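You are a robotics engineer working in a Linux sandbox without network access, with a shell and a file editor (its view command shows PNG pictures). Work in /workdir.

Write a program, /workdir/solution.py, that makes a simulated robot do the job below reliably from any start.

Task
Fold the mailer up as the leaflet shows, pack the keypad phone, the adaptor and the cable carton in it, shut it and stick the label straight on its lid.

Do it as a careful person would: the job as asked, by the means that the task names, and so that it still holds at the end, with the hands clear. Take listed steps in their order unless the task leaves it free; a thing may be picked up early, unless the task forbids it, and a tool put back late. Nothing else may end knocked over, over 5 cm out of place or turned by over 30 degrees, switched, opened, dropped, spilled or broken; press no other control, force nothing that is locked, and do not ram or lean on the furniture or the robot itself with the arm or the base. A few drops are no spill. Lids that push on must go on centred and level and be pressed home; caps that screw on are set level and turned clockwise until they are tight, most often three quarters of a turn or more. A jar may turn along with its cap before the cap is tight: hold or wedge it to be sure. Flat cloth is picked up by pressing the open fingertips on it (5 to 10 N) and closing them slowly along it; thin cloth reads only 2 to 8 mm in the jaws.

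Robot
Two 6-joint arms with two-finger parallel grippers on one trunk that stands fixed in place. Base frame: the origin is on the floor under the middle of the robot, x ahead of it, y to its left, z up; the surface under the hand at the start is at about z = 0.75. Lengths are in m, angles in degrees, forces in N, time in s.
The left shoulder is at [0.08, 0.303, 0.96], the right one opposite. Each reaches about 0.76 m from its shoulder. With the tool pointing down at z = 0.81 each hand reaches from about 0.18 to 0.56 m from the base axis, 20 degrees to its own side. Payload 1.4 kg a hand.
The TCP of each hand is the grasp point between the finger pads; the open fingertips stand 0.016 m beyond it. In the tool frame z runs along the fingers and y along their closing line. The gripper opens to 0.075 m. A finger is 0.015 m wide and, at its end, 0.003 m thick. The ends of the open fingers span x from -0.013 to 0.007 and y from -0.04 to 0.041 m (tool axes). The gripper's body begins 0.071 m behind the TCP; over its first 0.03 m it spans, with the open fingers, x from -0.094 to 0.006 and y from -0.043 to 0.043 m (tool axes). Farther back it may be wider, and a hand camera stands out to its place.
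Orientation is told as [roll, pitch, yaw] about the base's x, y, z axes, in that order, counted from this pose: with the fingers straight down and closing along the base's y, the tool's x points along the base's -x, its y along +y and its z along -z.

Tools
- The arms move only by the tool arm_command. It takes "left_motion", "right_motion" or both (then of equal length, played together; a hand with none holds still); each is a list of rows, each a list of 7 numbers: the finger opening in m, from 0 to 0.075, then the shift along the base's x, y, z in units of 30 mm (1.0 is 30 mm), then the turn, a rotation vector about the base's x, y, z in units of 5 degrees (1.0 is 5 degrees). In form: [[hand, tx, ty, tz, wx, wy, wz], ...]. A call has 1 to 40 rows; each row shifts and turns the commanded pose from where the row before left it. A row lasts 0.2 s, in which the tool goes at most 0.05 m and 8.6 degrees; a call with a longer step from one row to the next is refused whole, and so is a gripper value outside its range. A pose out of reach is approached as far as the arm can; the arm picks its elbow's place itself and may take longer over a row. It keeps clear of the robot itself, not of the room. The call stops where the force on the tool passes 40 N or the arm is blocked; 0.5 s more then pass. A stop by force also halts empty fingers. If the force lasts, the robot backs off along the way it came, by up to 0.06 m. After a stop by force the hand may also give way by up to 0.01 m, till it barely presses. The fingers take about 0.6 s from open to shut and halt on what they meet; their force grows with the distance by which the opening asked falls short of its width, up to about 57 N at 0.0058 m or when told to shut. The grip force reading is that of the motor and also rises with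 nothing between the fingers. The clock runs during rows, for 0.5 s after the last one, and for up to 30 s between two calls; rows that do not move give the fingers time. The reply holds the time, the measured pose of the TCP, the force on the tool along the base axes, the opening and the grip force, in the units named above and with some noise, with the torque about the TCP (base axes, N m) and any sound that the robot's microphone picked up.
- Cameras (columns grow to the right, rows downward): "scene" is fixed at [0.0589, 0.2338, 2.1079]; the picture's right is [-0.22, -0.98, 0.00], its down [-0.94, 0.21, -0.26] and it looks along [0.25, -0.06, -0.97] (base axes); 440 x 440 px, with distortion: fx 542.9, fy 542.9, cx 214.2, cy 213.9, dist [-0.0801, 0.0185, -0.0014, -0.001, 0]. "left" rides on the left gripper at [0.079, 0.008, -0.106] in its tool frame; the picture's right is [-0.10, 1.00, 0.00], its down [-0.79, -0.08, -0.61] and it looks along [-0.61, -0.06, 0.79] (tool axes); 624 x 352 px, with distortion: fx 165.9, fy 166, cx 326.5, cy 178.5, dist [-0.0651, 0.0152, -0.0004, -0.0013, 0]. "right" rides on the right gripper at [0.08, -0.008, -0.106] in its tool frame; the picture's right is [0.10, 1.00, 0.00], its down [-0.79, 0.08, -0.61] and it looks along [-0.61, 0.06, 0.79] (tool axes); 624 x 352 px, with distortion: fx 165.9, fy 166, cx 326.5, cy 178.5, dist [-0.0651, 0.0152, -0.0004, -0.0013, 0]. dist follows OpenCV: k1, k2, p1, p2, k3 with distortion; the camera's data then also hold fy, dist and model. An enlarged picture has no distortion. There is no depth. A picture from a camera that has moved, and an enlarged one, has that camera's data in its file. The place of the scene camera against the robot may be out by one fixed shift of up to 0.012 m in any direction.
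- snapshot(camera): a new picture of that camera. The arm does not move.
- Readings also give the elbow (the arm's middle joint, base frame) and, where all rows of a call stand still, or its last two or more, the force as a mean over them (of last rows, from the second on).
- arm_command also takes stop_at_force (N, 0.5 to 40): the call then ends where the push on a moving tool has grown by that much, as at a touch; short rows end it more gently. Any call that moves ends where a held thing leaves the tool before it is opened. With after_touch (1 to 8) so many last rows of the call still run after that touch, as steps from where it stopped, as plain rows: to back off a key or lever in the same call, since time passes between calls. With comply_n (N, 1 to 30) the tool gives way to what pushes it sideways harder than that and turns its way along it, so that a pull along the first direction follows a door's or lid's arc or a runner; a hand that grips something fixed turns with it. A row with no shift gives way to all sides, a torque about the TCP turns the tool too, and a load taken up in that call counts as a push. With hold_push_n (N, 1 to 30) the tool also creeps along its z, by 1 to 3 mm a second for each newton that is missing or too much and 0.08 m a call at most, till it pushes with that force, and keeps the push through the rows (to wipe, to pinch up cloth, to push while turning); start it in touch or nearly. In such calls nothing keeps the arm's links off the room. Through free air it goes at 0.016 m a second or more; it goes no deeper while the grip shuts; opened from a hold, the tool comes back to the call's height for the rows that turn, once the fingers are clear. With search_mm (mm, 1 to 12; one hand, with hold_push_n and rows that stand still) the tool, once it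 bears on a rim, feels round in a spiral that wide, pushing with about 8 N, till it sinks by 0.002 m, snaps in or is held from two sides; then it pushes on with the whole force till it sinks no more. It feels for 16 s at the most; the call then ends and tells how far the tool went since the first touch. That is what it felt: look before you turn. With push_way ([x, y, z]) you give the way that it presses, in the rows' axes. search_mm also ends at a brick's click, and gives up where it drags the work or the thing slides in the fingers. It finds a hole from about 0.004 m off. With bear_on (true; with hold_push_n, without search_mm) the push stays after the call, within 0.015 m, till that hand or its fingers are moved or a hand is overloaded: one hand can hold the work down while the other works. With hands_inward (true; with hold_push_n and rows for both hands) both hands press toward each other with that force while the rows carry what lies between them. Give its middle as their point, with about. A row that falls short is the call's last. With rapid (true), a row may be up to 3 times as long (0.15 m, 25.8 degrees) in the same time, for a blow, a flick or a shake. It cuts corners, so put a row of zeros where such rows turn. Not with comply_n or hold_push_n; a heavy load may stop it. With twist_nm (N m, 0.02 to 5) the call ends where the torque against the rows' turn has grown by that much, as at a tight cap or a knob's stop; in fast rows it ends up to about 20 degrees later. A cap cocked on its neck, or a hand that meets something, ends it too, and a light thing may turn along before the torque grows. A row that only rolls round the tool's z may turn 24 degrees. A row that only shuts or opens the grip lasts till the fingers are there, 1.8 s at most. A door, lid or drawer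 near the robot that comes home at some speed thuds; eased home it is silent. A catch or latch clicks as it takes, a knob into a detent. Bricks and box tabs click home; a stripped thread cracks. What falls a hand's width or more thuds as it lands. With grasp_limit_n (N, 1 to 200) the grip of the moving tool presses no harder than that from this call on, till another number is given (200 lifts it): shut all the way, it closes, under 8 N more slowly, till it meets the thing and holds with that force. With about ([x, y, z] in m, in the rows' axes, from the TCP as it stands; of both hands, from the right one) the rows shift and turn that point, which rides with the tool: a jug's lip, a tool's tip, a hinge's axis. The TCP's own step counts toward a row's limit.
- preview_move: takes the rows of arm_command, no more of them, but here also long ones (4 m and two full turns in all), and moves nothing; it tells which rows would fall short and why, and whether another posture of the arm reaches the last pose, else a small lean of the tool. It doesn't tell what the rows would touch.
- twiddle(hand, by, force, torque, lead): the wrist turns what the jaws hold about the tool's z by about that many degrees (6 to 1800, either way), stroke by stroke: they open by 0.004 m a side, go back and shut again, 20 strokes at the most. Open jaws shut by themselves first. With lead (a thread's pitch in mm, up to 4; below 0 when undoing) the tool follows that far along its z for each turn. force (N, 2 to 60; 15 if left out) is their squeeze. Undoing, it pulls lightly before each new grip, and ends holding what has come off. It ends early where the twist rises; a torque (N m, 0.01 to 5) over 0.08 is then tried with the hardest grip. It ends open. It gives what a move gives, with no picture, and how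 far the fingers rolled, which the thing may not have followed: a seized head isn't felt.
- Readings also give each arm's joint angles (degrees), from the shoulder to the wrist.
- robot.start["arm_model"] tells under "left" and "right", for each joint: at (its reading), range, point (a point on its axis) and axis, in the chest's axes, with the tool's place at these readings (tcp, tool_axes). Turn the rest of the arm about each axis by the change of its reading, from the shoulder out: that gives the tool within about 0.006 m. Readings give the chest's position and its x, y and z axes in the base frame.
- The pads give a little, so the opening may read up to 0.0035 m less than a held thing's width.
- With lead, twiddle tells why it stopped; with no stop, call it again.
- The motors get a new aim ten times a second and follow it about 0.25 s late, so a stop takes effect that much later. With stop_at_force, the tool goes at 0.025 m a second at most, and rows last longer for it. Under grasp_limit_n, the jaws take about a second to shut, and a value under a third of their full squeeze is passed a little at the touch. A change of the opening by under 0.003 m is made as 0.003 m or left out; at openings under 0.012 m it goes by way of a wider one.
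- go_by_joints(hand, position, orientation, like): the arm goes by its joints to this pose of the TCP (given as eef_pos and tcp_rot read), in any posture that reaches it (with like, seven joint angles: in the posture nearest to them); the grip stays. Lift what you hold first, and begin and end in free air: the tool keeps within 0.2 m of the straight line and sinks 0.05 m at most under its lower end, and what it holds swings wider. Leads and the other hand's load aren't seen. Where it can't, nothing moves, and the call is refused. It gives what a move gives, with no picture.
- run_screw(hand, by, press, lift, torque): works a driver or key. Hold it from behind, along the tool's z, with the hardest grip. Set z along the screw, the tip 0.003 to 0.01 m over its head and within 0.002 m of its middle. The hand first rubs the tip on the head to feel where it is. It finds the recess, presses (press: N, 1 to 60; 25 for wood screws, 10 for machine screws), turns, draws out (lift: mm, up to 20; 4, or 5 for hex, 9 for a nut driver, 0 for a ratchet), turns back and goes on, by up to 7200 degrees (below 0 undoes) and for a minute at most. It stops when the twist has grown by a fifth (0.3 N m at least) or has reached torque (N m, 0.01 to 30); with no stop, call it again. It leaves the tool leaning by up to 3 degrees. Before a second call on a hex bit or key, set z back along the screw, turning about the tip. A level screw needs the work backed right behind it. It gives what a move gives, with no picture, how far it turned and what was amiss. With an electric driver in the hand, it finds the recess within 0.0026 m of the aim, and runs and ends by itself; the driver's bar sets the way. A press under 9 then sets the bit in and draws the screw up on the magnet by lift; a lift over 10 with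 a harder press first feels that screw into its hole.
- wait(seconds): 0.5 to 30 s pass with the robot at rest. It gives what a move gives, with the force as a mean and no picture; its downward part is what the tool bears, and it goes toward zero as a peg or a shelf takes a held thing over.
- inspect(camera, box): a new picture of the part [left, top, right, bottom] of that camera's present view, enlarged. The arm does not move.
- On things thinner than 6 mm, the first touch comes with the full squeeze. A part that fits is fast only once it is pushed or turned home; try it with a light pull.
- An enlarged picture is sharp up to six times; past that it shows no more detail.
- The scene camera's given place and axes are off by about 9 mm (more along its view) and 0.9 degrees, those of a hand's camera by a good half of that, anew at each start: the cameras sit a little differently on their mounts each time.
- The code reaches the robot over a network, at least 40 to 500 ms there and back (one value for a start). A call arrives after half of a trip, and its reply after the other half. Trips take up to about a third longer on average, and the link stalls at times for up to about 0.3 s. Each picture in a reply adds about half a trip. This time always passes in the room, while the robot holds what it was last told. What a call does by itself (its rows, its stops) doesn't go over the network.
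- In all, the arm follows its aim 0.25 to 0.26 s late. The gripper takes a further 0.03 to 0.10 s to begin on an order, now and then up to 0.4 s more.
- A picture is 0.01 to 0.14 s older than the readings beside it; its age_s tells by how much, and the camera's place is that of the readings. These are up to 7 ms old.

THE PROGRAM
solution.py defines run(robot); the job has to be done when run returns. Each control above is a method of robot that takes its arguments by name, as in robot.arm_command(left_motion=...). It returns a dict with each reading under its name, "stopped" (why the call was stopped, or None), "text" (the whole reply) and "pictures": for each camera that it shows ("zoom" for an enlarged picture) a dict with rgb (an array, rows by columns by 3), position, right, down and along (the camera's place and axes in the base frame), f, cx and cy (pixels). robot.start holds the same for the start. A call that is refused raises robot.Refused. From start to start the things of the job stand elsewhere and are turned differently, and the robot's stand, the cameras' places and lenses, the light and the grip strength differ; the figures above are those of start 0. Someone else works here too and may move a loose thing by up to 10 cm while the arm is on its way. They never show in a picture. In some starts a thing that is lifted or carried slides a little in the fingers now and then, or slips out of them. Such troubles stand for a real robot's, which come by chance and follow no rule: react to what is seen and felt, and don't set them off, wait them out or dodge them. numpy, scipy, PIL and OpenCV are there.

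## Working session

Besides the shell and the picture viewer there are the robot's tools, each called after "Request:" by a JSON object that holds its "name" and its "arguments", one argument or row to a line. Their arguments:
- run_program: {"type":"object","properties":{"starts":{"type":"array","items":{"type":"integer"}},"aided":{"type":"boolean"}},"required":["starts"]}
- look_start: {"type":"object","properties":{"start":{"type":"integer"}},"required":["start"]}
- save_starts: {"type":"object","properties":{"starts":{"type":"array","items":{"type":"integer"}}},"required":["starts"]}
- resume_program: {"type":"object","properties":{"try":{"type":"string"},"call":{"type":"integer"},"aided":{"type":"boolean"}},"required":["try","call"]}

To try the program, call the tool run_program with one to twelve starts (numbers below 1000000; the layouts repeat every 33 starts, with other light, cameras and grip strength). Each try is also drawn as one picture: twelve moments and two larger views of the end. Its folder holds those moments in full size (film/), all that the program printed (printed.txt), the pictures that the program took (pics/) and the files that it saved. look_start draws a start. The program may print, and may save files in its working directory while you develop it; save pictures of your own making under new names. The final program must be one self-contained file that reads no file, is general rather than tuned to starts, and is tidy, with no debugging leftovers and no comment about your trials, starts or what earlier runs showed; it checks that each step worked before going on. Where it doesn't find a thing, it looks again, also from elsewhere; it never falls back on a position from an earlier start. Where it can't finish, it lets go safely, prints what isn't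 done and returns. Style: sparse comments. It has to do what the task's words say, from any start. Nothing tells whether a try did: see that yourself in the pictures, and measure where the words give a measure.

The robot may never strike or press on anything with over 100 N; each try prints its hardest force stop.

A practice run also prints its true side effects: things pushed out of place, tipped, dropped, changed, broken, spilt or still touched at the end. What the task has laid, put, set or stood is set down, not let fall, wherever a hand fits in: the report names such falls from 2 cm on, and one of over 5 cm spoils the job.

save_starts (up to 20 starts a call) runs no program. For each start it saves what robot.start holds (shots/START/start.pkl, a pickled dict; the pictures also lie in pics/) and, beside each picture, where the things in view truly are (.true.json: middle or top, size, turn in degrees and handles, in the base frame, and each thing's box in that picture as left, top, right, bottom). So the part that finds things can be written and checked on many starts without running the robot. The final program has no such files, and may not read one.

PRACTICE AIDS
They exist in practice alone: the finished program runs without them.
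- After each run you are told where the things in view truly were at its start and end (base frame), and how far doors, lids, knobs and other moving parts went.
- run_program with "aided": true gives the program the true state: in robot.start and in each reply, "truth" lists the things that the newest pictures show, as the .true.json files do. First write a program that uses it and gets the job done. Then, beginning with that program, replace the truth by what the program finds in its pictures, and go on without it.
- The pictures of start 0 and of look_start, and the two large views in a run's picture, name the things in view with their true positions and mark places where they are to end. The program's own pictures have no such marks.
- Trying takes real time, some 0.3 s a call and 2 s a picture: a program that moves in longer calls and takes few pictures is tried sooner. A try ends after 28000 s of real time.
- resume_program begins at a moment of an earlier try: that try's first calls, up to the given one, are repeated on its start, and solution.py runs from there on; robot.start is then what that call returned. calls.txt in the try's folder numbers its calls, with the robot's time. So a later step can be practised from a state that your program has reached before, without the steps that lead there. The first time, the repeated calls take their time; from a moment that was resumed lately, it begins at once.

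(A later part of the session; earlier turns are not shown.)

```bash
cd /workdir; sed -n 150,260p dev.py; awk '/#### fold_left_side/,/#### pack_all/' runs/098_start168/log.txt | cut -c1-200
```

```text
    if frame == 'box':
        F = Frame(*m['centre'][:2], m['yaw'] + 90); return '%s %.0f t%.0f' % (np.round(F.into(t['centre']) * 1000).astype(int), wrap(t['yaw'] + 90 - F.yaw), t['tilt'])
    return '%s %.0f t%.0f' % (np.round(frame.into(t['centre']) * 1000).astype(int), wrap(t['yaw'] + 90 - frame.yaw, 180), t['tilt'])


def P3(f): return '(%.3f %.3f %.0f)' % tuple(f.place if isinstance(f, Frame) else f)


watch(Job, 'find_blank', lambda j, r: [P3(j.frame), true_of('mailer', j.frame)])
watch(Job, 'calibrate', lambda j, r, *a: [np.round(r, 1), P3(j.frame), true_of('mailer', j.frame)])
watch(Job, 'measure', lambda j, r, *a: ['%.2f' % r[0], P3(r[1].frame), 'err', true_of('mailer', r[1].frame), {n: round(float(r[1].folds[n]), 1) for n in ('back', 'lid', *a[0])}, [SPY.parts.get('mailer %s' % n, {}).get('now') for n in ('back wall', 'lid', 'front wall')]])
watch(Job, 'see_folds', lambda j, r, *a: ['%s %d/%.0f' % (n, j.mailer.folds[n], now(n.replace('wing', 'lid wing').replace('tuck', 'tuck flap'))) for n in a])
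watch(Thing, 'in_place')
watch(Rig, 'previews')
_cover = Relief.cover
MEAS = []


def dump(view, mailer, names, span, kind='meas'):
    d = {k: v for k, v in vars(view).items() if k not in ('log', 'hue', 'rgb')}
    pickle.dump((SPY.n, cv2.imencode('.png', view.rgb[..., ::-1])[1], d, SPY.job.eyes.tones['scene'], mailer.frame.place, dict(mailer.folds), names, span, dict(SPY.parts)),
                open('%s_%03d.pkl' % (kind, SPY.n), 'wb'))


def _covered(relief, mailer, names, span):
    if SPY.n not in MEAS: MEAS.append(SPY.n); dump(relief.view, SPY.job.mailer, names, span)
    return _cover(relief, mailer, names, span)


Relief.cover = _covered


_fit_label = fit_label


def fit_label(view, frame, z, spread, reaches):
    if z == LID: dump(view, Mailer(frame), (), 0, 'lab')
    r = _fit_label(view, frame, z, spread, reaches); print('   .fit_label', P3(r[0]), '%.4f %.2f' % r[1:]); return r


watch(Room, 'plan', lambda j, r, *a: ['%.1f' % r[0], *map(P3, r[1].values()), [t.name for t in r[3]], 'edge %.3f' % j.edge])
watch(Thing, 'search', lambda t, r, *a: [t.name, a[3], '%.2f' % r[0], P3(r[1]), true_of(t.name, r[1])])
watch(Packer, 'pick', lambda j, r, t, *a: [r, t.name, a, 'w%.0f' % (1000 * j.arm['left'].reading.w)])
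watch(Packer, 'set_down', lambda j, r, t, *a: [r, t.name, true_of(t.name, 'box')])
for _n in ('scoop_front', 'raise_side', 'roll_side', 'carry', 'travel', 'draw'): watch(Worker, _n)
watch(Packer, 'pack', lambda j, r, t: [t.name, true_of(t.name, 'box')])
watch(Folder, 'pry_front', lambda j, r, u: [r, u])
watch(Job, 'see_front', lambda j, r: [r, now('front wall')])
watch(Folder, 'front_stands', lambda j, r, h: [r, now('front wall'), j.ear_shift])
watch(Arm, 'rejoin', lambda a, r: [a.name])
_park = Job.park
PARKED = []


def _parked(self, *hands):
    away = [h for h in hands if np.linalg.norm(self.arm[h].aim.p - PARK[h]) > 0.002]
    _park(self, *hands)
    if away: print('   ~park', *('%s%s' % (h[0], np.round(self.arm[h].lag * 1000).astype(int)) for h in away))


Job.park = _parked
watch(Labeller, 'find_label', lambda j, r: [P3(j.label), true_of('label', j.label)])
watch(Labeller, 'pinch_label', lambda j, r: [r, P3(j.label), true_of('label', j.label), j.squeeze('right'), j.arm['right'].reading.w])
watch(Labeller, 'peel_label', lambda j, r, z: [r, true_of('label', j.label), j.squeeze('right')])
watch(Labeller, 'see_label', lambda j, r, z: [r and (np.round(j.frame.into(r.o) * 1000), '%.1f' % wrap(r.yaw - j.frame.yaw)), true_of('label', 'box')])
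watch(Labeller, 'press_label', lambda j, r, *z: [true_of('label', 'box')])
watch(Packer, 'at_berth', lambda j, r, t: [r, t.name])
watch(Packer, 'plan_tray', lambda j, r: [P3(j.plan['pack'])])
_lid_views = Labeller.lid_views
TRIED = []


def _views(self, near):
    if not TRIED:
        TRIED.append(1)
        for view in _lid_views(self, near):
            frame, _, share = fit_label(view, near, LID, vec(0.015, 0.015, 1e-4, 1e-4, 1e-4, 0.15), (24, 14, 8, 4, 3))
            top = Map(view, frame.o, 0.06, 0.002, LID)
            print('   .lidview %.2f %.2f' % (share, top.mean(top.plain - top.dark, frame, oblong(*LABEL))), np.round(self.frame.into(frame.o) * 1000), '%.1f' % wrap(frame.yaw - self.frame.yaw), true_of('label', 'box'))
    yield from _lid_views(self, near)


Labeller.lid_views = _views


def now(n): return SPY.parts.get('mailer ' + n, {}).get('now', np.nan)


FAILED = {
    'fold_ends': lambda: now('back wall') < 60 or now('front wall') < 25,
    'fold_left_ears': lambda: min(now('left back ear'), now('left front ear')) < 80,
    'fold_right_ears': lambda: min(now('right back ear'), now('right front ear')) < 80,
    'fold_left_side': lambda: now('left outer wall') < 85,
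    'fold_right_side': lambda: now('right outer wall') < 85,
    'shut': lambda: now('lid') < 70,
}


def steps(robot, first=None, last=None):
    j = begin(robot)
    if STATE and j.room and j.mailer.folds['back']: j.track()
    t0 = time.time(); names = [s.__name__ for s in j.steps()]; res = 'all steps'
    for step in j.steps()[names.index(first) if first else 0:names.index(last) + 1 if last else None]:
        try: step()
        except Exception:
            print('#### FAIL', step.__name__, traceback.format_exc()[-700:]); res = 'exception in ' + step.__name__; break
        print('####', step.__name__, 'call', SPY.n, 't=%.0f' % SPY.clock, 'real %.0f' % (time.time() - t0)); say('####'); ckpt(step.__name__)
        if FAILED.get(step.__name__, bool)(): print('#### ABORT', step.__name__); res = 'bad after ' + step.__name__; break
    builtins.print(res)
    if res != 'all steps':
        try: j.stand_clear()
#### fold_left_side call 449 t=774 real 1873
449 #### m[7 1 1] 0 fw=87 lbe=90 lfe=90 liw=98 low=90 lwt=83 rbe=90 rfe=90
== ckpt fold_left_side call 449
450 release+2 R[5 -94 11] F[-2 -3 -2] w2 g53 m[7 1 2] 0 fw=87 lbe=90 lfe=90 liw=98 low=90 lwt=83 rbe=90 rfe=90
451 release+3 R[9 -90 14] F[1 0 -1] w27 m[7 1 2] 0 fw=87 lbe=90 lfe=90 liw=98 low=90 lwt=83 rbe=83 rfe=89
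452 let_go+3 R[-40 -92 108] F[1 -1 -1] w27 m[7 1 2] 0 bw=86 fw=87 lbe=90 lfe=90 liw=98 low=90 lwt=83 rbe=83 rfe=89
   ~park r[ 1 -1  1]
454 carry+5 L[-2 155 18] F[1 -1 -2] w8 g53 m[1 64 10] 0 t1 bw=86 fw=87 lbe=90 lfe=90 liw=98 low=90 lwt=83 rfe=89
455 follow+5 L[-3 156 16] F[0 -1 1] w8 g53 m[0 65 8] 0 t1 bw=86 fw=87 lbe=90 lfe=90 liw=98 low=90 lwt=83 rfe=89
456 follow+5 L[-2 156 16] F[0 -1 -1] w8 g53 m[0 65 8] 0 t1 bw=86 fw=87 lbe=90 lfe=90 liw=98 low=90 lwt=83 rfe=89
457 follow+5 L[-1 156 17] F[0 0 -2] w8 g53 m[1 65 9] 0 t1 bw=86 fw=87 lbe=90 lfe=90 liw=98 low=90 lwt=83 rfe=89
458 carry+8 L[-7 156 6] F[-4 0 16] w8 g53 m[-2 66 1] 0 bw=87 fw=87 lbe=90 lfe=90 liw=98 low=90 lwt=83 rfe=89
   .measure 0.33 (0.384 0.078 -1) err [3 4 1] 1 t0 {'back': 87.4, 'lid': 0.0} [86.7, 0.5, 87.4]
   track [384.  78.] -0.7 {} True
459 seen m[3 4 1] 1 bw=87 fw=87 lbe=90 lfe=90 liw=98 low=90 lwt=83 rfe=89
   .carry True
460 raise_sid+6 R[ 1 -247 102] F[2 -1 1] w0 m[3 3 1] 1 bw=87 fw=87 lbe=90 lfe=90 liw=98 low=90 lwt=83
461 raise_sid+7 L[2 95 12] F[2 -1 -1] w8 g53 m[5 5 21] 1 t9 bw=87 fw=87 lbe=90 lfe=90 liw=98 low=90 lwt=83
462 raise_sid+8 R[ 2 -203 43] F[-1 0 1] w0 m[7 8 21] 1 t9 bw=87 fw=87 lbe=90 lfe=90 liw=98 low=90 lwt=83 riw=2 row=4 rwt=2
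463 raise_sid+9 L[-3 92 6] F[-2 0 16] w8 g53 m[5 3 3] 1 t1 bw=87 fw=87 lbe=90 lfe=90 liw=98 low=90 lwt=83 riw=8 row=18 rwt=8
464 follow+5 R[ 2 -183 70] F[0 -2 -2] w0 m[5 3 3] 1 t1 fw=87 lbe=90 lfe=90 liw=98 low=90 lwt=83 rfe=89 riw=10 row=31 rwt=11
465 follow+5 R[ 2 -160 90] F[-1 -1 -2] w0 m[5 3 3] 1 t1 lbe=90 lfe=90 liw=98 low=90 lwt=83 rfe=89 riw=7 row=48 rwt=8
466 follow+5 R[ 0 -131 105] F[1 -1 -2] w0 m[5 3 3] 1 t1 lbe=90 lfe=90 liw=98 low=90 lwt=83 rfe=89 riw=6 row=66 rwt=7
467 follow+5 R[-1 -102 110] F[-1 -2 0] w0 m[5 3 3] 1 t1 lbe=90 lfe=90 liw=98 low=90 lwt=83 rfe=89 riw=6 row=83 rwt=6
   .raise_side True
468 follow+5 R[-1 -85 109] F[-2 -3 0] w0 m[5 3 3] 1 t1 lbe=90 lfe=90 liw=98 low=90 lwt=83 rfe=90 riw=8 row=90 rwt=9
469 follow+5 R[-1 -80 101] F[-2 -4 1] w20 m[5 3 3] 1 t1 lbe=90 lfe=90 liw=98 low=90 lwt=83 rfe=90 riw=13 row=90 rwt=29
470 follow+5 R[1 -76 89] F[-1 -3 1] w48 m[5 3 2] 1 t1 lbe=90 lfe=90 liw=98 low=90 lwt=83 rfe=90 riw=12 row=90 rwt=55
471 follow+5 R[1 -74 76] F[-2 -3 1] w68 m[5 3 2] 1 lbe=90 lfe=90 liw=98 low=90 lwt=83 rbe=90 rfe=90 riw=11 row=90 rwt=73
472 follow+5 R[3 -77 60] F[1 1 2] w68 m[5 3 2] 1 lbe=90 lfe=90 liw=98 low=90 lwt=83 rbe=90 rfe=90 riw=11 row=90 rwt=90
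473 follow+5 R[3 -82 45] F[-1 0 1] w66 m[5 3 1] 1 lbe=90 lfe=90 liw=98 low=90 lwt=83 rbe=89 rfe=89 riw=20 row=89 rwt=98
474 follow+5 R[2 -83 43] F[0 1 2] w66 m[5 3 1] 1 lbe=90 lfe=90 liw=98 low=90 lwt=83 rbe=89 rfe=89 riw=24 row=89 rwt=98
475 follow+5 R[2 -83 43] F[0 2 2] w66 m[5 3 1] 1 lbe=90 lfe=90 liw=98 low=90 lwt=83 rbe=89 rfe=89 riw=24 row=89 rwt=98
476 follow+5 R[2 -85 42] F[0 1 1] w66 m[5 3 1] 1 lbe=90 lfe=90 liw=98 low=90 lwt=83 rbe=89 rfe=89 riw=26 row=89 rwt=98
477 roll_side+11 R[ 3 -100 15] F[-1 1 3] w58 m[5 3 1] 1 lbe=90 lfe=90 liw=98 low=90 lwt=83 rbe=89 rfe=89 riw=63 row=89 rwt=98
478 roll_side+17 R[3 -92 14] F[-1 -1 2] w8 g53 m[5 3 1] 2 lbe=90 lfe=90 liw=98 low=90 lwt=83 rbe=90 rfe=90 riw=108 row=90 rwt=72
479 roll_side+20 R[1 -91 13] F[0 1 8] w9 g11 m[5 3 1] 2 lbe=90 lfe=90 liw=98 low=90 lwt=83 rbe=90 rfe=90 riw=108 row=90 rwt=72
  [480] >> heard: click, click
480 roll_side+21 R[-2 -94 2] F[0 1 16] w9 g10 m[5 3 1] 2 lbe=90 lfe=90 liw=98 low=90 lwt=83 rbe=90 rfe=90 riw=98 row=90 rwt=82
481 roll_side+22 R[1 -92 5] F[2 1 9] w8 g53 m[5 3 1] 2 lbe=90 lfe=90 liw=98 low=90 lwt=83 rbe=90 rfe=90 riw=98 row=90 rwt=83
482 roll_side+23 R[1 -92 5] F[1 1 8] w8 g53 m[5 3 1] 2 lbe=90 lfe=90 liw=98 low=90 lwt=83 rbe=90 rfe=90 riw=98 row=90 rwt=83
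   .roll_side True
#### fold_right_side call 482 t=822 real 2011
482 #### m[5 3 1] 2 lbe=90 lfe=90 liw=98 low=90 lwt=83 rbe=90 rfe=90 riw=98 row=90 rwt=83
== ckpt fold_right_side call 482
483 release+2 R[3 -91 9] F[-1 -1 -2] w8 g53 m[5 3 2] 2 lbe=90 lfe=90 liw=98 low=90 lwt=83 rbe=90 rfe=90 riw=98 row=90 rwt=83
484 release+3 R[4 -91 11] F[0 -1 0] w26 m[5 3 2] 2 lbe=90 lfe=90 liw=98 low=90 lwt=83 rbe=90 rfe=90 riw=97 row=90 rwt=82
485 let_go+3 R[-44 -92 107] F[-1 -2 -2] w26 m[5 3 2] 2 fw=88 lbe=90 lfe=90 liw=98 low=90 lwt=83 rfe=90 riw=97 row=90 rwt=82
   ~park r[ 1 -1  0]
487 carry+5 L[17 56 17] F[-2 1 0] w8 g54 m[23 -34 10] 2 t1 bw=89 fw=89 lbe=90 lfe=90 liw=98 low=90 lwt=83 riw=97
488 follow+5 L[19 54 17] F[0 0 0] w8 g53 m[25 -35 10] 2 bw=89 fw=89 lbe=90 lfe=90 liw=98 low=90 lwt=83 riw=97
489 follow+5 L[17 57 16] F[1 0 -2] w8 g53 m[23 -32 8] 2 t1 bw=89 fw=89 lbe=90 lfe=90 liw=98 low=90 lwt=83 riw=97
490 follow+5 L[19 57 18] F[0 0 -2] w8 g53 m[25 -33 10] 2 t1 bw=89 fw=89 lbe=90 lfe=90 liw=98 low=90 lwt=83 riw=97
491 carry+8 L[11 58 6] F[-4 2 17] w8 g53 m[20 -33 1] 2 bw=89 fw=89 lbe=90 lfe=90 liw=98 low=90 lwt=83 riw=97
   .measure 0.26 (0.399 0.043 0) err [5 2 1] 0 t0 {'back': 89.0, 'lid': 0.0} [88.8, 0.4, 88.9]
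   track [399.  43.] 0.5 {} True
492 seen m[5 2 1] 0 bw=89 fw=89 lbe=90 lfe=90 liw=98 low=90 lwt=83 riw=97
   .carry True
493 release+2 L[5 89 11] F[-1 1 -1] w8 g53 m[9 0 4] 0 t1 bw=89 fw=89 lbe=90 lfe=90 liw=98 low=90 lwt=83 riw=97
494 release+3 L[8 87 13] F[1 0 0] w26 m[9 0 1] 0 bw=89 fw=89 lbe=90 lfe=90 liw=97 low=90 lwt=82 riw=97
495 let_go+3 L[-41 87 110] F[2 -1 0] w26 m[9 0 1] 0 bw=89 fw=89 lbe=90 lfe=90 liw=97 low=90 lwt=82
   ~park l[0 2 0]
   .measure 0.33 (0.404 0.041 1) err [4 2 1] 0 t0 {'back': 89.0, 'lid': 0.6} [89.1, 0.4, 89.1]
   track [404.  41.] 0.8 {} True
497 seen m[4 2 1] 0 
   .search keypad phone plain 0.95 (0.416 0.316 10) [3 3 8] 1 t0
   .previews True
   .previews True
   .previews True
   .previews True
   .previews True
   .previews True
505 travel+23 L[16 274 105] F[-2 1 0] w71 m[4 2 1] 0 lbe=90 lfe=90 liw=97 low=90 lwt=82
   .travel True
506 pick+5 L[17 274 70] F[1 1 1] w71 m[4 2 1] 0 lbe=90 lfe=90 liw=97 low=90 lwt=82
   .in_place True
508 follow+5 L[17 273 35] F[1 1 2] w71 m[4 2 1] 0 lbe=90 lfe=90 liw=97 low=90 lwt=82
509 follow+5 L[16 274 34] F[-1 0 0] w71 m[4 2 1] 0 lbe=90 lfe=90 liw=97 low=90 lwt=82
510 pick+11 L[16 275 16] F[0 0 1] w71 m[4 2 1] 0 lbe=90 lfe=90 liw=97 low=90 lwt=82
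511 pick+11 L[16 274 6] F[-1 -1 4] w71 m[4 2 1] 0 lbe=90 lfe=90 liw=97 low=90 lwt=82
512 pick+14 L[17 274 5] F[0 0 2] w47 g20 m[4 2 1] 0 lbe=90 lfe=90 liw=97 low=90 lwt=82
513 pick+16 L[14 273 68] F[0 0 -3] w47 g20 m[4 2 1] 0 lbe=90 lfe=90 liw=97 low=90 lwt=82
   .pick True keypad phone (0, 33) w47
514 travel+23 L[-10 220 94] F[1 -1 -1] w47 g20 m[4 2 1] 0 lbe=90 lfe=90 liw=97 low=90 lwt=82
   .travel True
   .measure 0.33 (0.404 0.041 1) err [4 2 1] 0 t0 {'back': 89.0, 'lid': 0.6} [89.1, 0.4, 89.1]
   track [404.  41.] 1.0 {} True
515 seen m[4 2 1] 0 lbe=90 lfe=90 liw=97 low=90 lwt=82
516 lay_in+5 L[-10 0 93] F[-3 2 0] w47 g20 m[4 2 1] 0 bw=89 fw=89 lbe=90 lfe=90 liw=97 low=90 lwt=82 rwt=82
517 follow+5 L[-7 0 77] F[1 0 0] w47 g20 m[4 2 1] 0 bw=89 fw=89 lbe=90 lfe=90 liw=97 low=90 lwt=82 riw=97 rwt=82
518 follow+5 L[-7 1 78] F[2 -1 -1] w47 g19 m[4 2 1] 0 bw=89 fw=89 lbe=90 lfe=90 liw=97 low=90 lwt=82 riw=97 rwt=82
519 set_down+4 L[6 -1 12] F[0 -1 1] w47 g20 m[4 2 1] 0 bw=89 fw=89 lbe=90 lfe=90 liw=97 low=90 lwt=82 rbe=90 riw=97 row=90
520 set_down+10 L[9 -3 13] F[1 0 0] w57 m[3 2 2] 1 bw=89 fw=89 lbe=90 lfe=90 liw=97 low=90 lwt=82 rbe=90 riw=97 row=90
521 set_down+11 L[-8 -2 97] F[2 1 -2] w57 m[-3 4 1] 0 bw=89 fw=89 lfe=90 liw=97 low=90 lwt=82 rwt=82
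   .set_down True keypad phone [ 8 -3 11] 91 t0
522 lay_in+6 L[-9 219 97] F[-2 -2 -1] w57 m[-3 4 1] 0 lbe=90 lfe=90 liw=97 low=90 lwt=82
523 withdraw+1 L[-7 219 129] F[0 -1 -1] w57 m[-3 4 1] 0 lbe=90 lfe=90 liw=97 low=90 lwt=82
524 travel+23 L[-165 510 215] F[-2 -3 -1] w75 m[-3 4 1] 0 
   .travel True
   .measure 0.32 (0.397 0.042 1) err [4 3 1] -0 t0 {'back': 89.0, 'lid': -1.4} [89.0, -1.3, 89.0]
   track [397.  42.] 1.3 {} True
525 seen m[4 3 1] -0 
   .at_berth True keypad phone
   .pack keypad phone [ 8 -3 11] 91 t0
   .search adaptor white 0.89 (0.660 0.253 4) [13  4 11] -3 t0
   .previews True
   .previews True
   .previews True
530 travel+23 L[268 203 108] F[-6 2 -1] w62 m[4 3 1] -0 lbe=90 liw=97 low=90 lwt=82
   .travel True
531 pick+5 L[269 203 73] F[0 -1 0] w62 m[4 3 1] -0 bw=89 lbe=90 liw=97 low=90 lwt=82
   .in_place True
533 follow+5 L[269 203 40] F[-1 1 1] w62 m[4 3 1] -0 bw=89 lbe=90 liw=97 low=90 lwt=82
534 follow+5 L[267 204 33] F[0 0 0] w62 m[4 3 1] -0 bw=89 lbe=90 liw=97 low=90 lwt=82
535 follow+5 L[266 206 33] F[-5 0 0] w62 m[4 3 1] -0 bw=89 lbe=90 liw=97 low=90 lwt=82
536 follow+5 L[270 204 38] F[3 -1 -1] w62 m[4 3 1] -0 bw=89 lbe=90 liw=97 low=90 lwt=82
537 pick+11 L[271 204 20] F[-1 0 1] w62 m[4 3 1] -0 bw=89 lbe=90 liw=97 low=90 lwt=82
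538 pick+11 L[268 205 6] F[0 0 1] w62 m[4 3 1] -0 bw=89 lbe=90 liw=97 low=90 lwt=82
539 pick+14 L[271 202 8] F[5 0 2] w38 g20 m[4 3 1] -0 bw=89 lbe=90 liw=97 low=90 lwt=82
540 pick+16 L[266 204 66] F[-1 0 -1] w38 g20 m[4 3 1] -0 bw=89 lbe=90 liw=97 low=90 lwt=82
   .pick True adaptor (0, 33) w38
541 travel+23 L[-16 217 95] F[2 0 0] w38 g20 m[4 3 1] -0 fw=89 lbe=90 lfe=90 liw=97 low=90 lwt=82
   .travel True
   .measure 0.32 (0.397 0.043 1) err [4 2 1] 0 t0 {'back': 89.0, 'lid': -1.4} [89.0, -1.3, 89.0]
   track [397.  43.] 0.7 {} True
542 seen m[4 2 1] 0 fw=89 lbe=90 lfe=90 liw=97 low=90 lwt=82
543 lay_in+5 L[-20 -32 93] F[-2 2 -2] w38 g20 m[4 2 1] 0 bw=89 fw=89 rbe=90 rfe=90 riw=97 row=90 rwt=82
544 follow+5 L[-16 -34 80] F[0 1 1] w38 g21 m[4 2 1] 0 bw=89 fw=89 lwt=82 rbe=90 rfe=90 riw=97 row=90 rwt=82
545 follow+5 L[-17 -30 78] F[0 0 1] w38 g21 m[4 2 1] 0 bw=89 fw=89 lwt=82 rbe=90 rfe=90 riw=97 row=90 rwt=82
546 set_down+4 L[-2 -34 29] F[-1 0 4] w38 g20 m[4 2 1] 0 bw=89 fw=89 liw=97 rbe=90 rfe=90 riw=97 row=90 rwt=82
547 set_down+10 L[-4 -34 28] F[-1 0 -1] w47 m[4 2 1] 0 bw=89 fw=89 lfe=90 liw=97 rbe=90 rfe=90 riw=97 row=90 rwt=82
548 set_down+11 L[-19 -33 93] F[-1 2 -2] w47 m[4 2 1] 0 bw=89 fw=89 rbe=90 rfe=90 riw=97 row=90 rwt=82
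   .set_down True adaptor [  4 -36  31] -2 t0
549 lay_in+6 L[-18 218 95] F[2 -1 0] w47 m[4 2 1] 0 fw=89 lbe=90 lfe=90 liw=97 low=90 lwt=82
550 withdraw+1 L[-18 217 125] F[1 -1 -1] w47 m[4 2 1] 0 lbe=90 lfe=90 liw=97 low=90 lwt=82
551 travel+23 L[-160 506 215] F[-3 -3 -2] w75 m[4 2 1] 0 
   .travel True
   .measure 0.32 (0.397 0.043 0) err [4 2 1] 1 t0 {'back': 89.0, 'lid': -1.4} [89.1, -1.3, 89.1]
   track [397.  43.] 0.4 {} True
552 seen m[4 2 1] 1 
   .at_berth True adaptor
   .pack adaptor [  4 -36  31] -2 t0
   .search cable carton green 0.96 (0.552 0.259 78) [ 3 -2  9] 0 t0
   .previews False
   .previews True
   .previews True
   .previews True
   .previews True
559 travel+23 L[158 211 107] F[-3 2 0] w66 m[4 2 1] 1 lbe=90 lfe=90 liw=97 low=90 lwt=82
   .travel True
560 pick+5 L[158 211 74] F[0 0 1] w66 m[4 2 1] 1 lbe=90 lfe=90 liw=97 low=90 lwt=82
   .in_place True
562 follow+5 L[157 212 38] F[0 0 1] w66 m[4 2 1] 1 bw=89 lbe=90 lfe=90 liw=97 low=90 lwt=82
563 follow+5 L[157 214 35] F[1 1 1] w66 m[4 2 1] 1 bw=89 lbe=90 lfe=90 liw=97 low=90 lwt=82
564 pick+11 L[157 214 16] F[2 0 0] w66 m[4 2 1] 1 bw=89 lbe=90 lfe=90 liw=97 low=90 lwt=82
565 pick+11 L[158 214 6] F[0 0 0] w66 m[4 2 1] 1 bw=89 lbe=90 lfe=90 liw=97 low=90 lwt=82
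566 pick+14 L[157 212 6] F[0 0 0] w41 g21 m[4 2 1] 1 bw=89 lbe=90 lfe=90 liw=97 low=90 lwt=82
567 pick+16 L[156 214 68] F[-2 1 -1] w41 g21 m[4 2 1] 1 lbe=90 lfe=90 liw=97 low=90 lwt=82
   .pick True cable carton (0, 27) w41
568 travel+23 L[-10 218 97] F[2 -1 0] w41 g21 m[4 2 1] 1 lbe=90 lfe=90 liw=97 low=90 lwt=82
   .travel True
   .measure 0.32 (0.397 0.042 0) err [4 3 1] 1 t0 {'back': 89.0, 'lid': -1.4} [89.1, -1.3, 89.1]
   track [397.  42.] 0.4 {} True
569 seen m[4 3 1] 1 lbe=90 lfe=90 liw=97 low=90 lwt=82
570 lay_in+5 L[-11 29 95] F[-3 2 0] w41 g21 m[4 3 1] 1 bw=89 fw=89 lbe=90 lfe=90 liw=97 low=90 lwt=82
571 follow+5 L[-7 28 82] F[0 0 0] w41 g20 m[4 3 1] 1 bw=89 fw=89 lbe=90 lfe=90 liw=97 low=90 lwt=82 rwt=82
572 follow+5 L[-8 31 81] F[1 -1 0] w41 g20 m[4 3 1] 1 bw=89 fw=89 lbe=90 lfe=90 liw=97 low=90 lwt=82 rwt=82
573 set_down+4 L[5 30 28] F[-1 0 1] w41 g21 m[4 3 1] 1 bw=89 fw=89 lbe=90 lfe=90 liw=97 low=90 lwt=82 riw=97 rwt=82
574 set_down+10 L[4 29 29] F[0 0 0] w51 m[4 3 1] 1 bw=89 fw=89 lbe=90 lfe=90 liw=97 low=90 lwt=82 riw=97 rwt=82
575 set_down+11 L[-9 28 96] F[1 0 -1] w51 m[4 3 1] 1 bw=89 fw=89 lbe=90 lfe=90 liw=97 low=90 lwt=82
   .set_down True cable carton [ 7 29 29] -1 t0
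576 lay_in+6 L[-8 218 98] F[0 -1 0] w51 m[4 3 1] 1 fw=89 lbe=90 lfe=90 liw=97 low=90 lwt=82
577 withdraw+1 L[-9 219 128] F[0 0 -2] w51 m[4 3 1] 1 lbe=90 lfe=90 liw=97 low=90 lwt=82
578 travel+23 L[-163 506 214] F[0 -2 -2] w75 m[4 3 1] 1 
   .travel True
   .measure 0.32 (0.397 0.043 1) err [4 2 1] 0 t0 {'back': 89.0, 'lid': -1.4} [89.1, -1.3, 89.1]
   track [397.  43.] 0.9 {} True
579 seen m[4 2 1] 0 
   .at_berth True cable carton
   .pack cable carton [ 7 29 29] -1 t0
#### pack_all call 579 t=967 real 2284
```

```bash
cd /workdir; cat src/a_core.py | sed -n 1,390p
```

```text
"""Folds a roll-end mailer, packs three things in it, shuts it and labels it.

Lengths are in metres and angles in degrees. The mailer's frame has its origin on the bench under
the middle of the floor panel, u towards the lid, v to the left and z up.
"""
import copy
import functools
import itertools
import re

import cv2
import numpy as np
from scipy.ndimage import distance_transform_edt
from scipy.optimize import least_squares
from scipy.sparse import csr_matrix
from scipy.sparse.csgraph import dijkstra
from scipy.spatial import cKDTree
from scipy.spatial.transform import Rotation

BENCH = 0.75
HANDS = ("left", "right")
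SIDE = {"left": 1, "right": -1}
OTHER = {"left": "right", "right": "left"}
DOWN = np.diag([-1.0, 1.0, -1.0])
OPEN = 0.075
TIP = 0.016


class Trouble(Exception):
    """A step could not be finished."""


def vec(*a):
    return np.array(a, float)


UP = vec(0, 0, 1)


def unit(a):
    return a / np.linalg.norm(a)


def cross(a, b):
    return vec(a[1] * b[2] - a[2] * b[1], a[2] * b[0] - a[0] * b[2], a[0] * b[1] - a[1] * b[0])


def expm(w):
    return cv2.Rodrigues(np.asarray(w, float))[0]


def logm(R):
    return Rotation.from_matrix(R).as_rotvec()


def rx(a):
    return expm((np.radians(a), 0, 0))


def ry(a):
    return expm((0, np.radians(a), 0))


def rz(a):
    return expm((0, 0, np.radians(a)))


def sin(a):
    return np.sin(np.radians(a))


def cos(a):
    return np.cos(np.radians(a))


def wrap(a, period=360):
    return (a + period / 2) % period - period / 2


def ramp(a, low, high):
    return np.clip((a - low) / (high - low), 0, 1).astype(np.float32)


class Pose:
    """A place and orientation of the TCP, the finger opening, and the force and moment that the hand exerts."""

    def __init__(self, p, R, w, load=(0,) * 6):
        self.p, self.R, self.w, self.load = p, R, w, vec(*load)

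    def point(self, x=0.0, y=0.0, z=TIP):
        return self.p + self.R @ vec(x, y, z)

    def shifted(self, d):
        return Pose(self.p + d, self.R, self.w, self.load)

    def opened(self, w):
        return Pose(self.p, self.R, w, self.load)

    def eased(self, share=0.0):
        return Pose(self.p, self.R, self.w, share * self.load)

    def pushing(self, force, point=(0, 0, TIP)):
        return Pose(self.p, self.R, self.w, self.load + np.r_[force, cross(self.R @ vec(*point), force)])

    def towards(self, other, s):
        turn = expm(s * logm(other.R @ self.R.T))
        return Pose(self.p + s * (other.p - self.p), turn @ self.R, self.w + s * (other.w - self.w),
                    self.load + s * (other.load - self.load))


class Frame:
    """A place and heading on the bench."""

    def __init__(self, x, y, yaw):
        self.o, self.yaw, self.R = vec(x, y, BENCH), yaw, rz(yaw)

    @property
    def place(self):
        return vec(*self.o[:2], self.yaw)

    def near(self, other, distance, turn):
        return np.linalg.norm(self.o - other.o) < distance and abs(wrap(self.yaw - other.yaw)) < turn

    def out(self, p):
        return np.asarray(p, float) @ self.R.T + self.o

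    def into(self, p):
        return (np.asarray(p, float) - self.o) @ self.R

    def pose(self, p, turn, w, point=(0, 0, TIP), push=(0, 0, 0)):
        """The pose, turned so from pointing down, that puts this point of the tool at p."""
        R = self.R @ turn @ DOWN
        return Pose(self.out(p) - R @ vec(*point), R, w).pushing(self.R @ push, point)

    def swung(self, pose, pivot, turn):
        pivot, turn = self.out(pivot), self.R @ turn @ self.R.T
        return Pose(pivot + turn @ (pose.p - pivot), turn @ pose.R, pose.w, pose.load)


class Arm:
    """Kinematics of one arm, and a linear model of how far it truly lies from its readings."""

    JOINTS = [0, 1, 3, 4, 5, 6]
    # joint zeros, sag, shift and tilt of the mount, link lengths, then the camera's shift and turn
    MEAN = vec(*[0] * 6, 0.0005, 0.002, 0.007, 0.008, *[0] * 13)
    SPREAD = vec(*[0.012] * 3, *[0.04] * 3, 0.001, 0.002, 0.005, 0.01, *[0.004] * 3, 0.004, 0.004,
                 0.002, 0.002, *[0.004] * 3, *[0.006] * 3)
    STIFFNESS = vec(68, 68, 68, 11, 11, 10)
    FRICTION = np.radians([0.17, 0.72, 0.52, 0.42, 0.33, 0.33])
    DROOP = np.radians([0, 0, -0.28, 0.12, 0, 0])
    REVERSAL = np.radians([0.1, 0.15, 0.15, 0.3, 0.3, 0.3])
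    # the corners of the hand, and the edge of the robot's deck (x, z) that the arm keeps them from
    HULL = np.array([(0.094, 0, -0.124)] + [(x, s * y, z) for s in (1, -1) for x, y, z in (
        (0.004, 0.055, -0.06), (-0.098, 0.052, -0.06), (0.002, 0.042, -0.022), (-0.05, 0.012, -0.142), (-0.025, 0.015, -0.195))])
    DECK = vec(0.154, 0.864)

    def __init__(self, name, start):
        model = start["arm_model"][name]
        chest = vec(*start["chest position"])
        self.name = name
        self.zero = np.radians(model["at"])[self.JOINTS]
        self.limits = np.radians(model["range"])[self.JOINTS] + (0.04, -0.04)
        self.limits[2, 0] = 0.6
        self.points = np.array(model["point"])[self.JOINTS] + chest
        self.axes = np.array([unit(vec(*model["axis"][j])) for j in self.JOINTS])
        self.tcp = vec(*model["tcp"]) + chest
        self.tool = Rotation.from_matrix(np.array(model["tool_axes"]).T).as_matrix()
        self.errors = self.MEAN.copy()
        self.read(start)
        self.restart(self.reading.w)

    def restart(self, w):
        """Takes the measured pose for the commanded one, as the robot does after a stop."""
        self.command, self.aim = self.reading.opened(w), self.actual.opened(w)
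        self.wanted, self.heading, self.bias = self.q, np.zeros(6), np.zeros(3)

    def read(self, reply):
        n = self.name
        R = Rotation.from_euler("xyz", reply[n + "_tcp_rot"], degrees=True).as_matrix() @ DOWN
        self.reading = Pose(vec(*reply[n + "_eef_pos"]), R, float(np.clip(reply[n + "_width"], 0, OPEN)))
        self.q = np.radians(reply[n + "_joint angles"])[self.JOINTS]
        self.force = vec(*reply[n + "_contact_force"])

    def forward(self, q):
        R, t, axes, points = np.eye(3), np.zeros(3), [], []
        for axis, point, angle in zip(self.axes, self.points, q - self.zero):
            axes.append(R @ axis)
            points.append(R @ point + t)
            turn = expm(axis * angle)
            t = t + R @ (point - turn @ point)
            R = R @ turn
        p, axes, points = R @ self.tcp + t, np.array(axes), np.array(points)
        return p, R @ self.tool, np.vstack([np.cross(axes, p - points).T, axes.T]), points

    def inverse(self, pose, q, weight=0.2):
        """Joint angles for a pose, and how far they miss it; out of reach, the place goes before the turn."""
        low, high = self.limits.T
        for _ in range(30):
            p, R, J, _ = self.forward(q)
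            e = np.r_[pose.p - p, weight * logm(pose.R @ R.T)]
            if np.linalg.norm(e) < 2e-4:
                break
            J[3:] *= weight
            for _ in range(2):
                step = J.T @ np.linalg.solve(J @ J.T + 1e-5 * np.eye(6), e)
                J[:, (q <= low) & (step < 0) | (q >= high) & (step > 0)] = 0
            q = np.clip(q + step / max(1.0, abs(step).max() / 0.4), low, high)
            if abs(step).max() < 1e-3:
                break
        miss = np.linalg.norm(e)
        return (self.inverse(pose, q, 0.03)[0] if miss > 0.002 and weight > 0.1 else q), miss

    def error_terms(self, q):
        """The TCP's shift and turn for one unit of each of the arm's own errors."""
        p, R, J, pts = self.forward(q)
        masses = [(pts[1:3].mean(0), 1.2, 1), (pts[2:4].mean(0), 1.0, 2), (pts[3], 0.8, 3),
                  (p + R @ vec(-0.04, 0, -0.1), 0.7, 5)]
        load = [sum(cross(c - pts[j], (0, 0, -9.8 * m)) @ J[3:, j] for c, m, last in masses if last >= j)
                for j in range(1, 5)]
        shifts = [np.r_[d, 0, 0, 0] for d in np.eye(3)]
        tilts = [np.r_[cross(a, p - pts[0]), a] for a in np.eye(3)[:2]]
        links = [np.r_[unit(pts[j + 1] - pts[j]), 0, 0, 0] for j in (1, 2)]
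        return np.column_stack([J, J[:, 1:5] * load, *shifts, *tilts, *links])

    def corrected(self, pose, q, sign=1):
        e = sign * self.error_terms(q) @ self.errors[:-6]
        return Pose(pose.p + e[:3], expm(e[3:]) @ pose.R, pose.w)

    @property
    def actual(self):
        return self.corrected(self.reading, self.q)

    def links(self, q):
        """Points along the middle of the forearm and the wrist."""
        _, _, J, pts = self.forward(q)
        ends = ((pts[2], pts[3]), (pts[3], pts[4]), (pts[3] - 0.02 * J[3:, 3], pts[3] + 0.02 * J[3:, 3]), (pts[4], pts[4] + 0.04 * J[3:, 4]))
        return np.concatenate([np.linspace(a, b, 12) for a, b in ends])

    def deck_gap(self, pose):
        corners = (self.HULL @ pose.R.T + pose.p)[:, ::2]
        return np.linalg.norm(np.maximum(corners - self.DECK, 0), axis=1).min() - 0.017

    def reaches(self, *poses, gap=0.008):
        q = self.q
        for pose in poses:
            q, miss = self.inverse(pose, q)
            if miss > 0.002 or self.deck_gap(self.corrected(pose, q, -1)) < gap:
                return False
        return True

    @property
    def lag(self):
        return self.aim.point() - self.actual.point()

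    def lean_in(self, most, axes=(1, 1, 1)):
        """Adds the push that makes up for the lag, up to so many newtons in the soft directions."""
        _, R, J, _ = self.forward(self.q)
        J = J[:3] + np.cross(J[3:].T, TIP * R[:, 2]).T
        give, ways = np.linalg.eigh(J / self.STIFFNESS @ J.T)
        most = np.maximum(most, 0.004 / give)
        self.bias = ways @ np.clip(self.bias @ ways + 0.75 * (self.lag * axes @ ways) / give, -most, most)

    def rows(self, way):
        """Command rows that lead the soft joints by their friction and by the push that is wanted."""
        q, rows = self.q, []
        for k, pose in enumerate(way):
            q, _ = self.inverse(pose, q)
            q, _ = self.inverse(self.corrected(pose, q, -1), q)
            wanted = q + self.forward(q)[2].T @ pose.pushing(self.bias).load / self.STIFFNESS
            self.heading = np.clip(self.heading + (wanted - self.wanted) / self.REVERSAL, -1, 1)
            self.wanted = wanted
            p, R = self.forward(wanted + self.FRICTION * self.heading + self.DROOP)[:2]
            while True:
                shift, turn = p - self.command.p, logm(R @ self.command.R.T)
                s = 1 / max(1.0, np.linalg.norm(shift) / 0.049, np.linalg.norm(turn) / np.radians(8.5))
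                w = float(np.clip(pose.w, 0, OPEN))
                rows.append([w, *(s * shift / 0.03).tolist(), *(s * np.degrees(turn) / 5).tolist()])
                self.command = Pose(self.command.p + s * shift, expm(s * turn) @ self.command.R, w)
                if s == 1 or k < len(way) - 1:
                    break
        self.aim = way[-1]
        return rows

    def take_back(self, rows, short, aim):
        """Of these rows only the first was played, and it fell short by so much."""
        steps = np.array(rows)[:, 1:] * np.repeat((0.03, np.radians(5)), 3)
        steps[0] *= min(1, short / max(np.linalg.norm(steps[0, :3]), 1e-6))
        for step in steps[::-1]:
            self.command = Pose(self.command.p - step[:3], expm(-step[3:]) @ self.command.R, aim.w)
        self.aim = aim

    def rejoin(self):
        """In free air, corrects the record of the commanded pose by how far the arm lies from its aim."""
        actual = self.actual
        self.command = Pose(self.command.p + actual.p - self.aim.p, actual.R @ self.aim.R.T @ self.command.R, self.command.w)


class Rig:
    """Moves the two arms along paths that are given in true coordinates."""

    def __init__(self, robot):
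        self.robot = robot
        self.arm = {h: Arm(h, robot.start) for h in HANDS}
        self.reply = robot.start
        self.clicks = 0

    def call(self, **arguments):
        self.reply = self.robot.arm_command(**arguments)
        for arm in self.arm.values():
            arm.read(self.reply)
        self.clicks += self.reply["text"].count("click")
        return self.reply["stopped"]

    def previews(self, hand, poses):
        """Whether the robot itself finds these poses in reach, one after the other."""
        arm, rows = self.arm[hand], []
        q, last = arm.q, arm.command
        for pose in poses:
            q, _ = arm.inverse(pose, q)
            J = arm.forward(q)[2]
            lead = J @ (J.T @ pose.load / arm.STIFFNESS)
            pose = arm.corrected(Pose(pose.p + lead[:3], expm(lead[3:]) @ pose.R, pose.w), q, -1)
            rows.append([float(pose.w), *((pose.p - last.p) / 0.03).tolist(), *(np.degrees(logm(pose.R @ last.R.T)) / 5).tolist()])
            last = pose
        return "fall short" not in self.robot.preview_move(**{hand + "_motion": rows})["text"]

    def move(self, step=0.02, turn=6.0, rest=0, options=None, resumes=2, **paths):
        """Goes through the poses given for each hand; says whether it got to the end."""
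        paths = {h: list(p) if isinstance(p, (list, tuple)) else [p] for h, p in paths.items()}
        ways = {h: [self.arm[h].aim] for h in paths}
        for k in range(max(map(len, paths.values()))):
            legs = {h: (ways[h][-1], p[min(k, len(p) - 1)]) for h, p in paths.items()}
            n = int(np.ceil(max(max(np.linalg.norm(b.p - a.p) / step, abs(b.w - a.w) / max(step, 0.006),
                                    np.degrees(np.linalg.norm(logm(b.R @ a.R.T))) / turn,
                                    np.linalg.norm(b.load - a.load) / 6, 1)
                                for a, b in legs.values()) - 1e-6))
            for h, (a, b) in legs.items():
                ways[h] += [a.towards(b, (i + 1) / n) for i in range(n)]
        rows = {h: self.arm[h].rows(way[1:] + way[-1:] * rest) for h, way in ways.items()}
        length = max(map(len, rows.values()))
        rows = {h: r + [[r[-1][0], 0, 0, 0, 0, 0, 0]] * (length - len(r)) for h, r in rows.items()}
        for i in range(0, length, 40):
            stopped = self.call(**{h + "_motion": r[i:i + 40] for h, r in rows.items()}, **options or {})
            if stopped:
                told = re.search(r"row (\d+) \((left|right) hand", stopped)
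                row, culprit = (i + int(told[1]), told[2]) if told else (i + 1, None)
                remaining = {h: way[min(row, len(way) - 1):] for h, way in ways.items()}
                self.recover(remaining, culprit, resumes)
                harmless = "left the tool" in stopped or told and culprit not in ways
                return bool(harmless and resumes) and self.move(step, turn, 0, options, resumes - 1, **remaining)
            short = re.search(r"(left|right) hand out of reach.*?row (\d+).*?(?:short by ([\d.]+) m|$)", self.reply["text"], re.M)
            if short:
                row, by = i + int(short[2]), float(short[3] or 0)
                goes_on = bool(resumes) and 0 < by < 0.015 and row < len(ways[short[1]]) - 1
                for h, way in ways.items():
                    missed = h == short[1]
                    self.arm[h].take_back(rows[h][row - 1:], missed * by, way[min(row, len(way) - 1) - (missed and not goes_on)])
                remaining = {h: way[min(row + 1, len(way) - 1):] for h, way in ways.items()}
                return goes_on and self.move(step, turn, rest, options, resumes - 1, **remaining)
        return True

    def recover(self, remaining, culprit, again):
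        """A stop takes the push off both hands: one that was holding the work takes it up again."""
        holds = {h: (arm.aim.eased(0.8 if h == culprit else 1), arm.bias) for h, arm in self.arm.items() if h not in remaining}
        for h, arm in self.arm.items():
            arm.restart(remaining[h][0].w if h in remaining else arm.aim.w)
        for h, (aim, bias) in holds.items() if again else ():
            self.arm[h].bias = bias
            self.move(0.01, resumes=0, **{h: [aim.eased(), aim]})

    def follow(self, hand, poses, step=0.01, most=4.0, within=0.002, gate=1.0):
        """Goes through the poses, making up for light loads as they show; says whether it got there."""
        arm = self.arm[hand]
        for pose in poses:
            for _ in range(4):
                if not self.move(step, **{hand: pose}):
                    return False
                lag = np.linalg.norm(arm.lag)
                if pose is poses[-1] and lag < within:
                    return True
                arm.lean_in(most)
                if pose is not poses[-1] and lag < gate:
                    break
        return lag < 3 * within

    def relax(self, hand):
        self.arm[hand].bias = np.zeros(3)

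    def nudge(self, hand, shift, step=0.01):
        return self.move(step, **{hand: self.arm[hand].aim.shifted(vec(*shift))})
```

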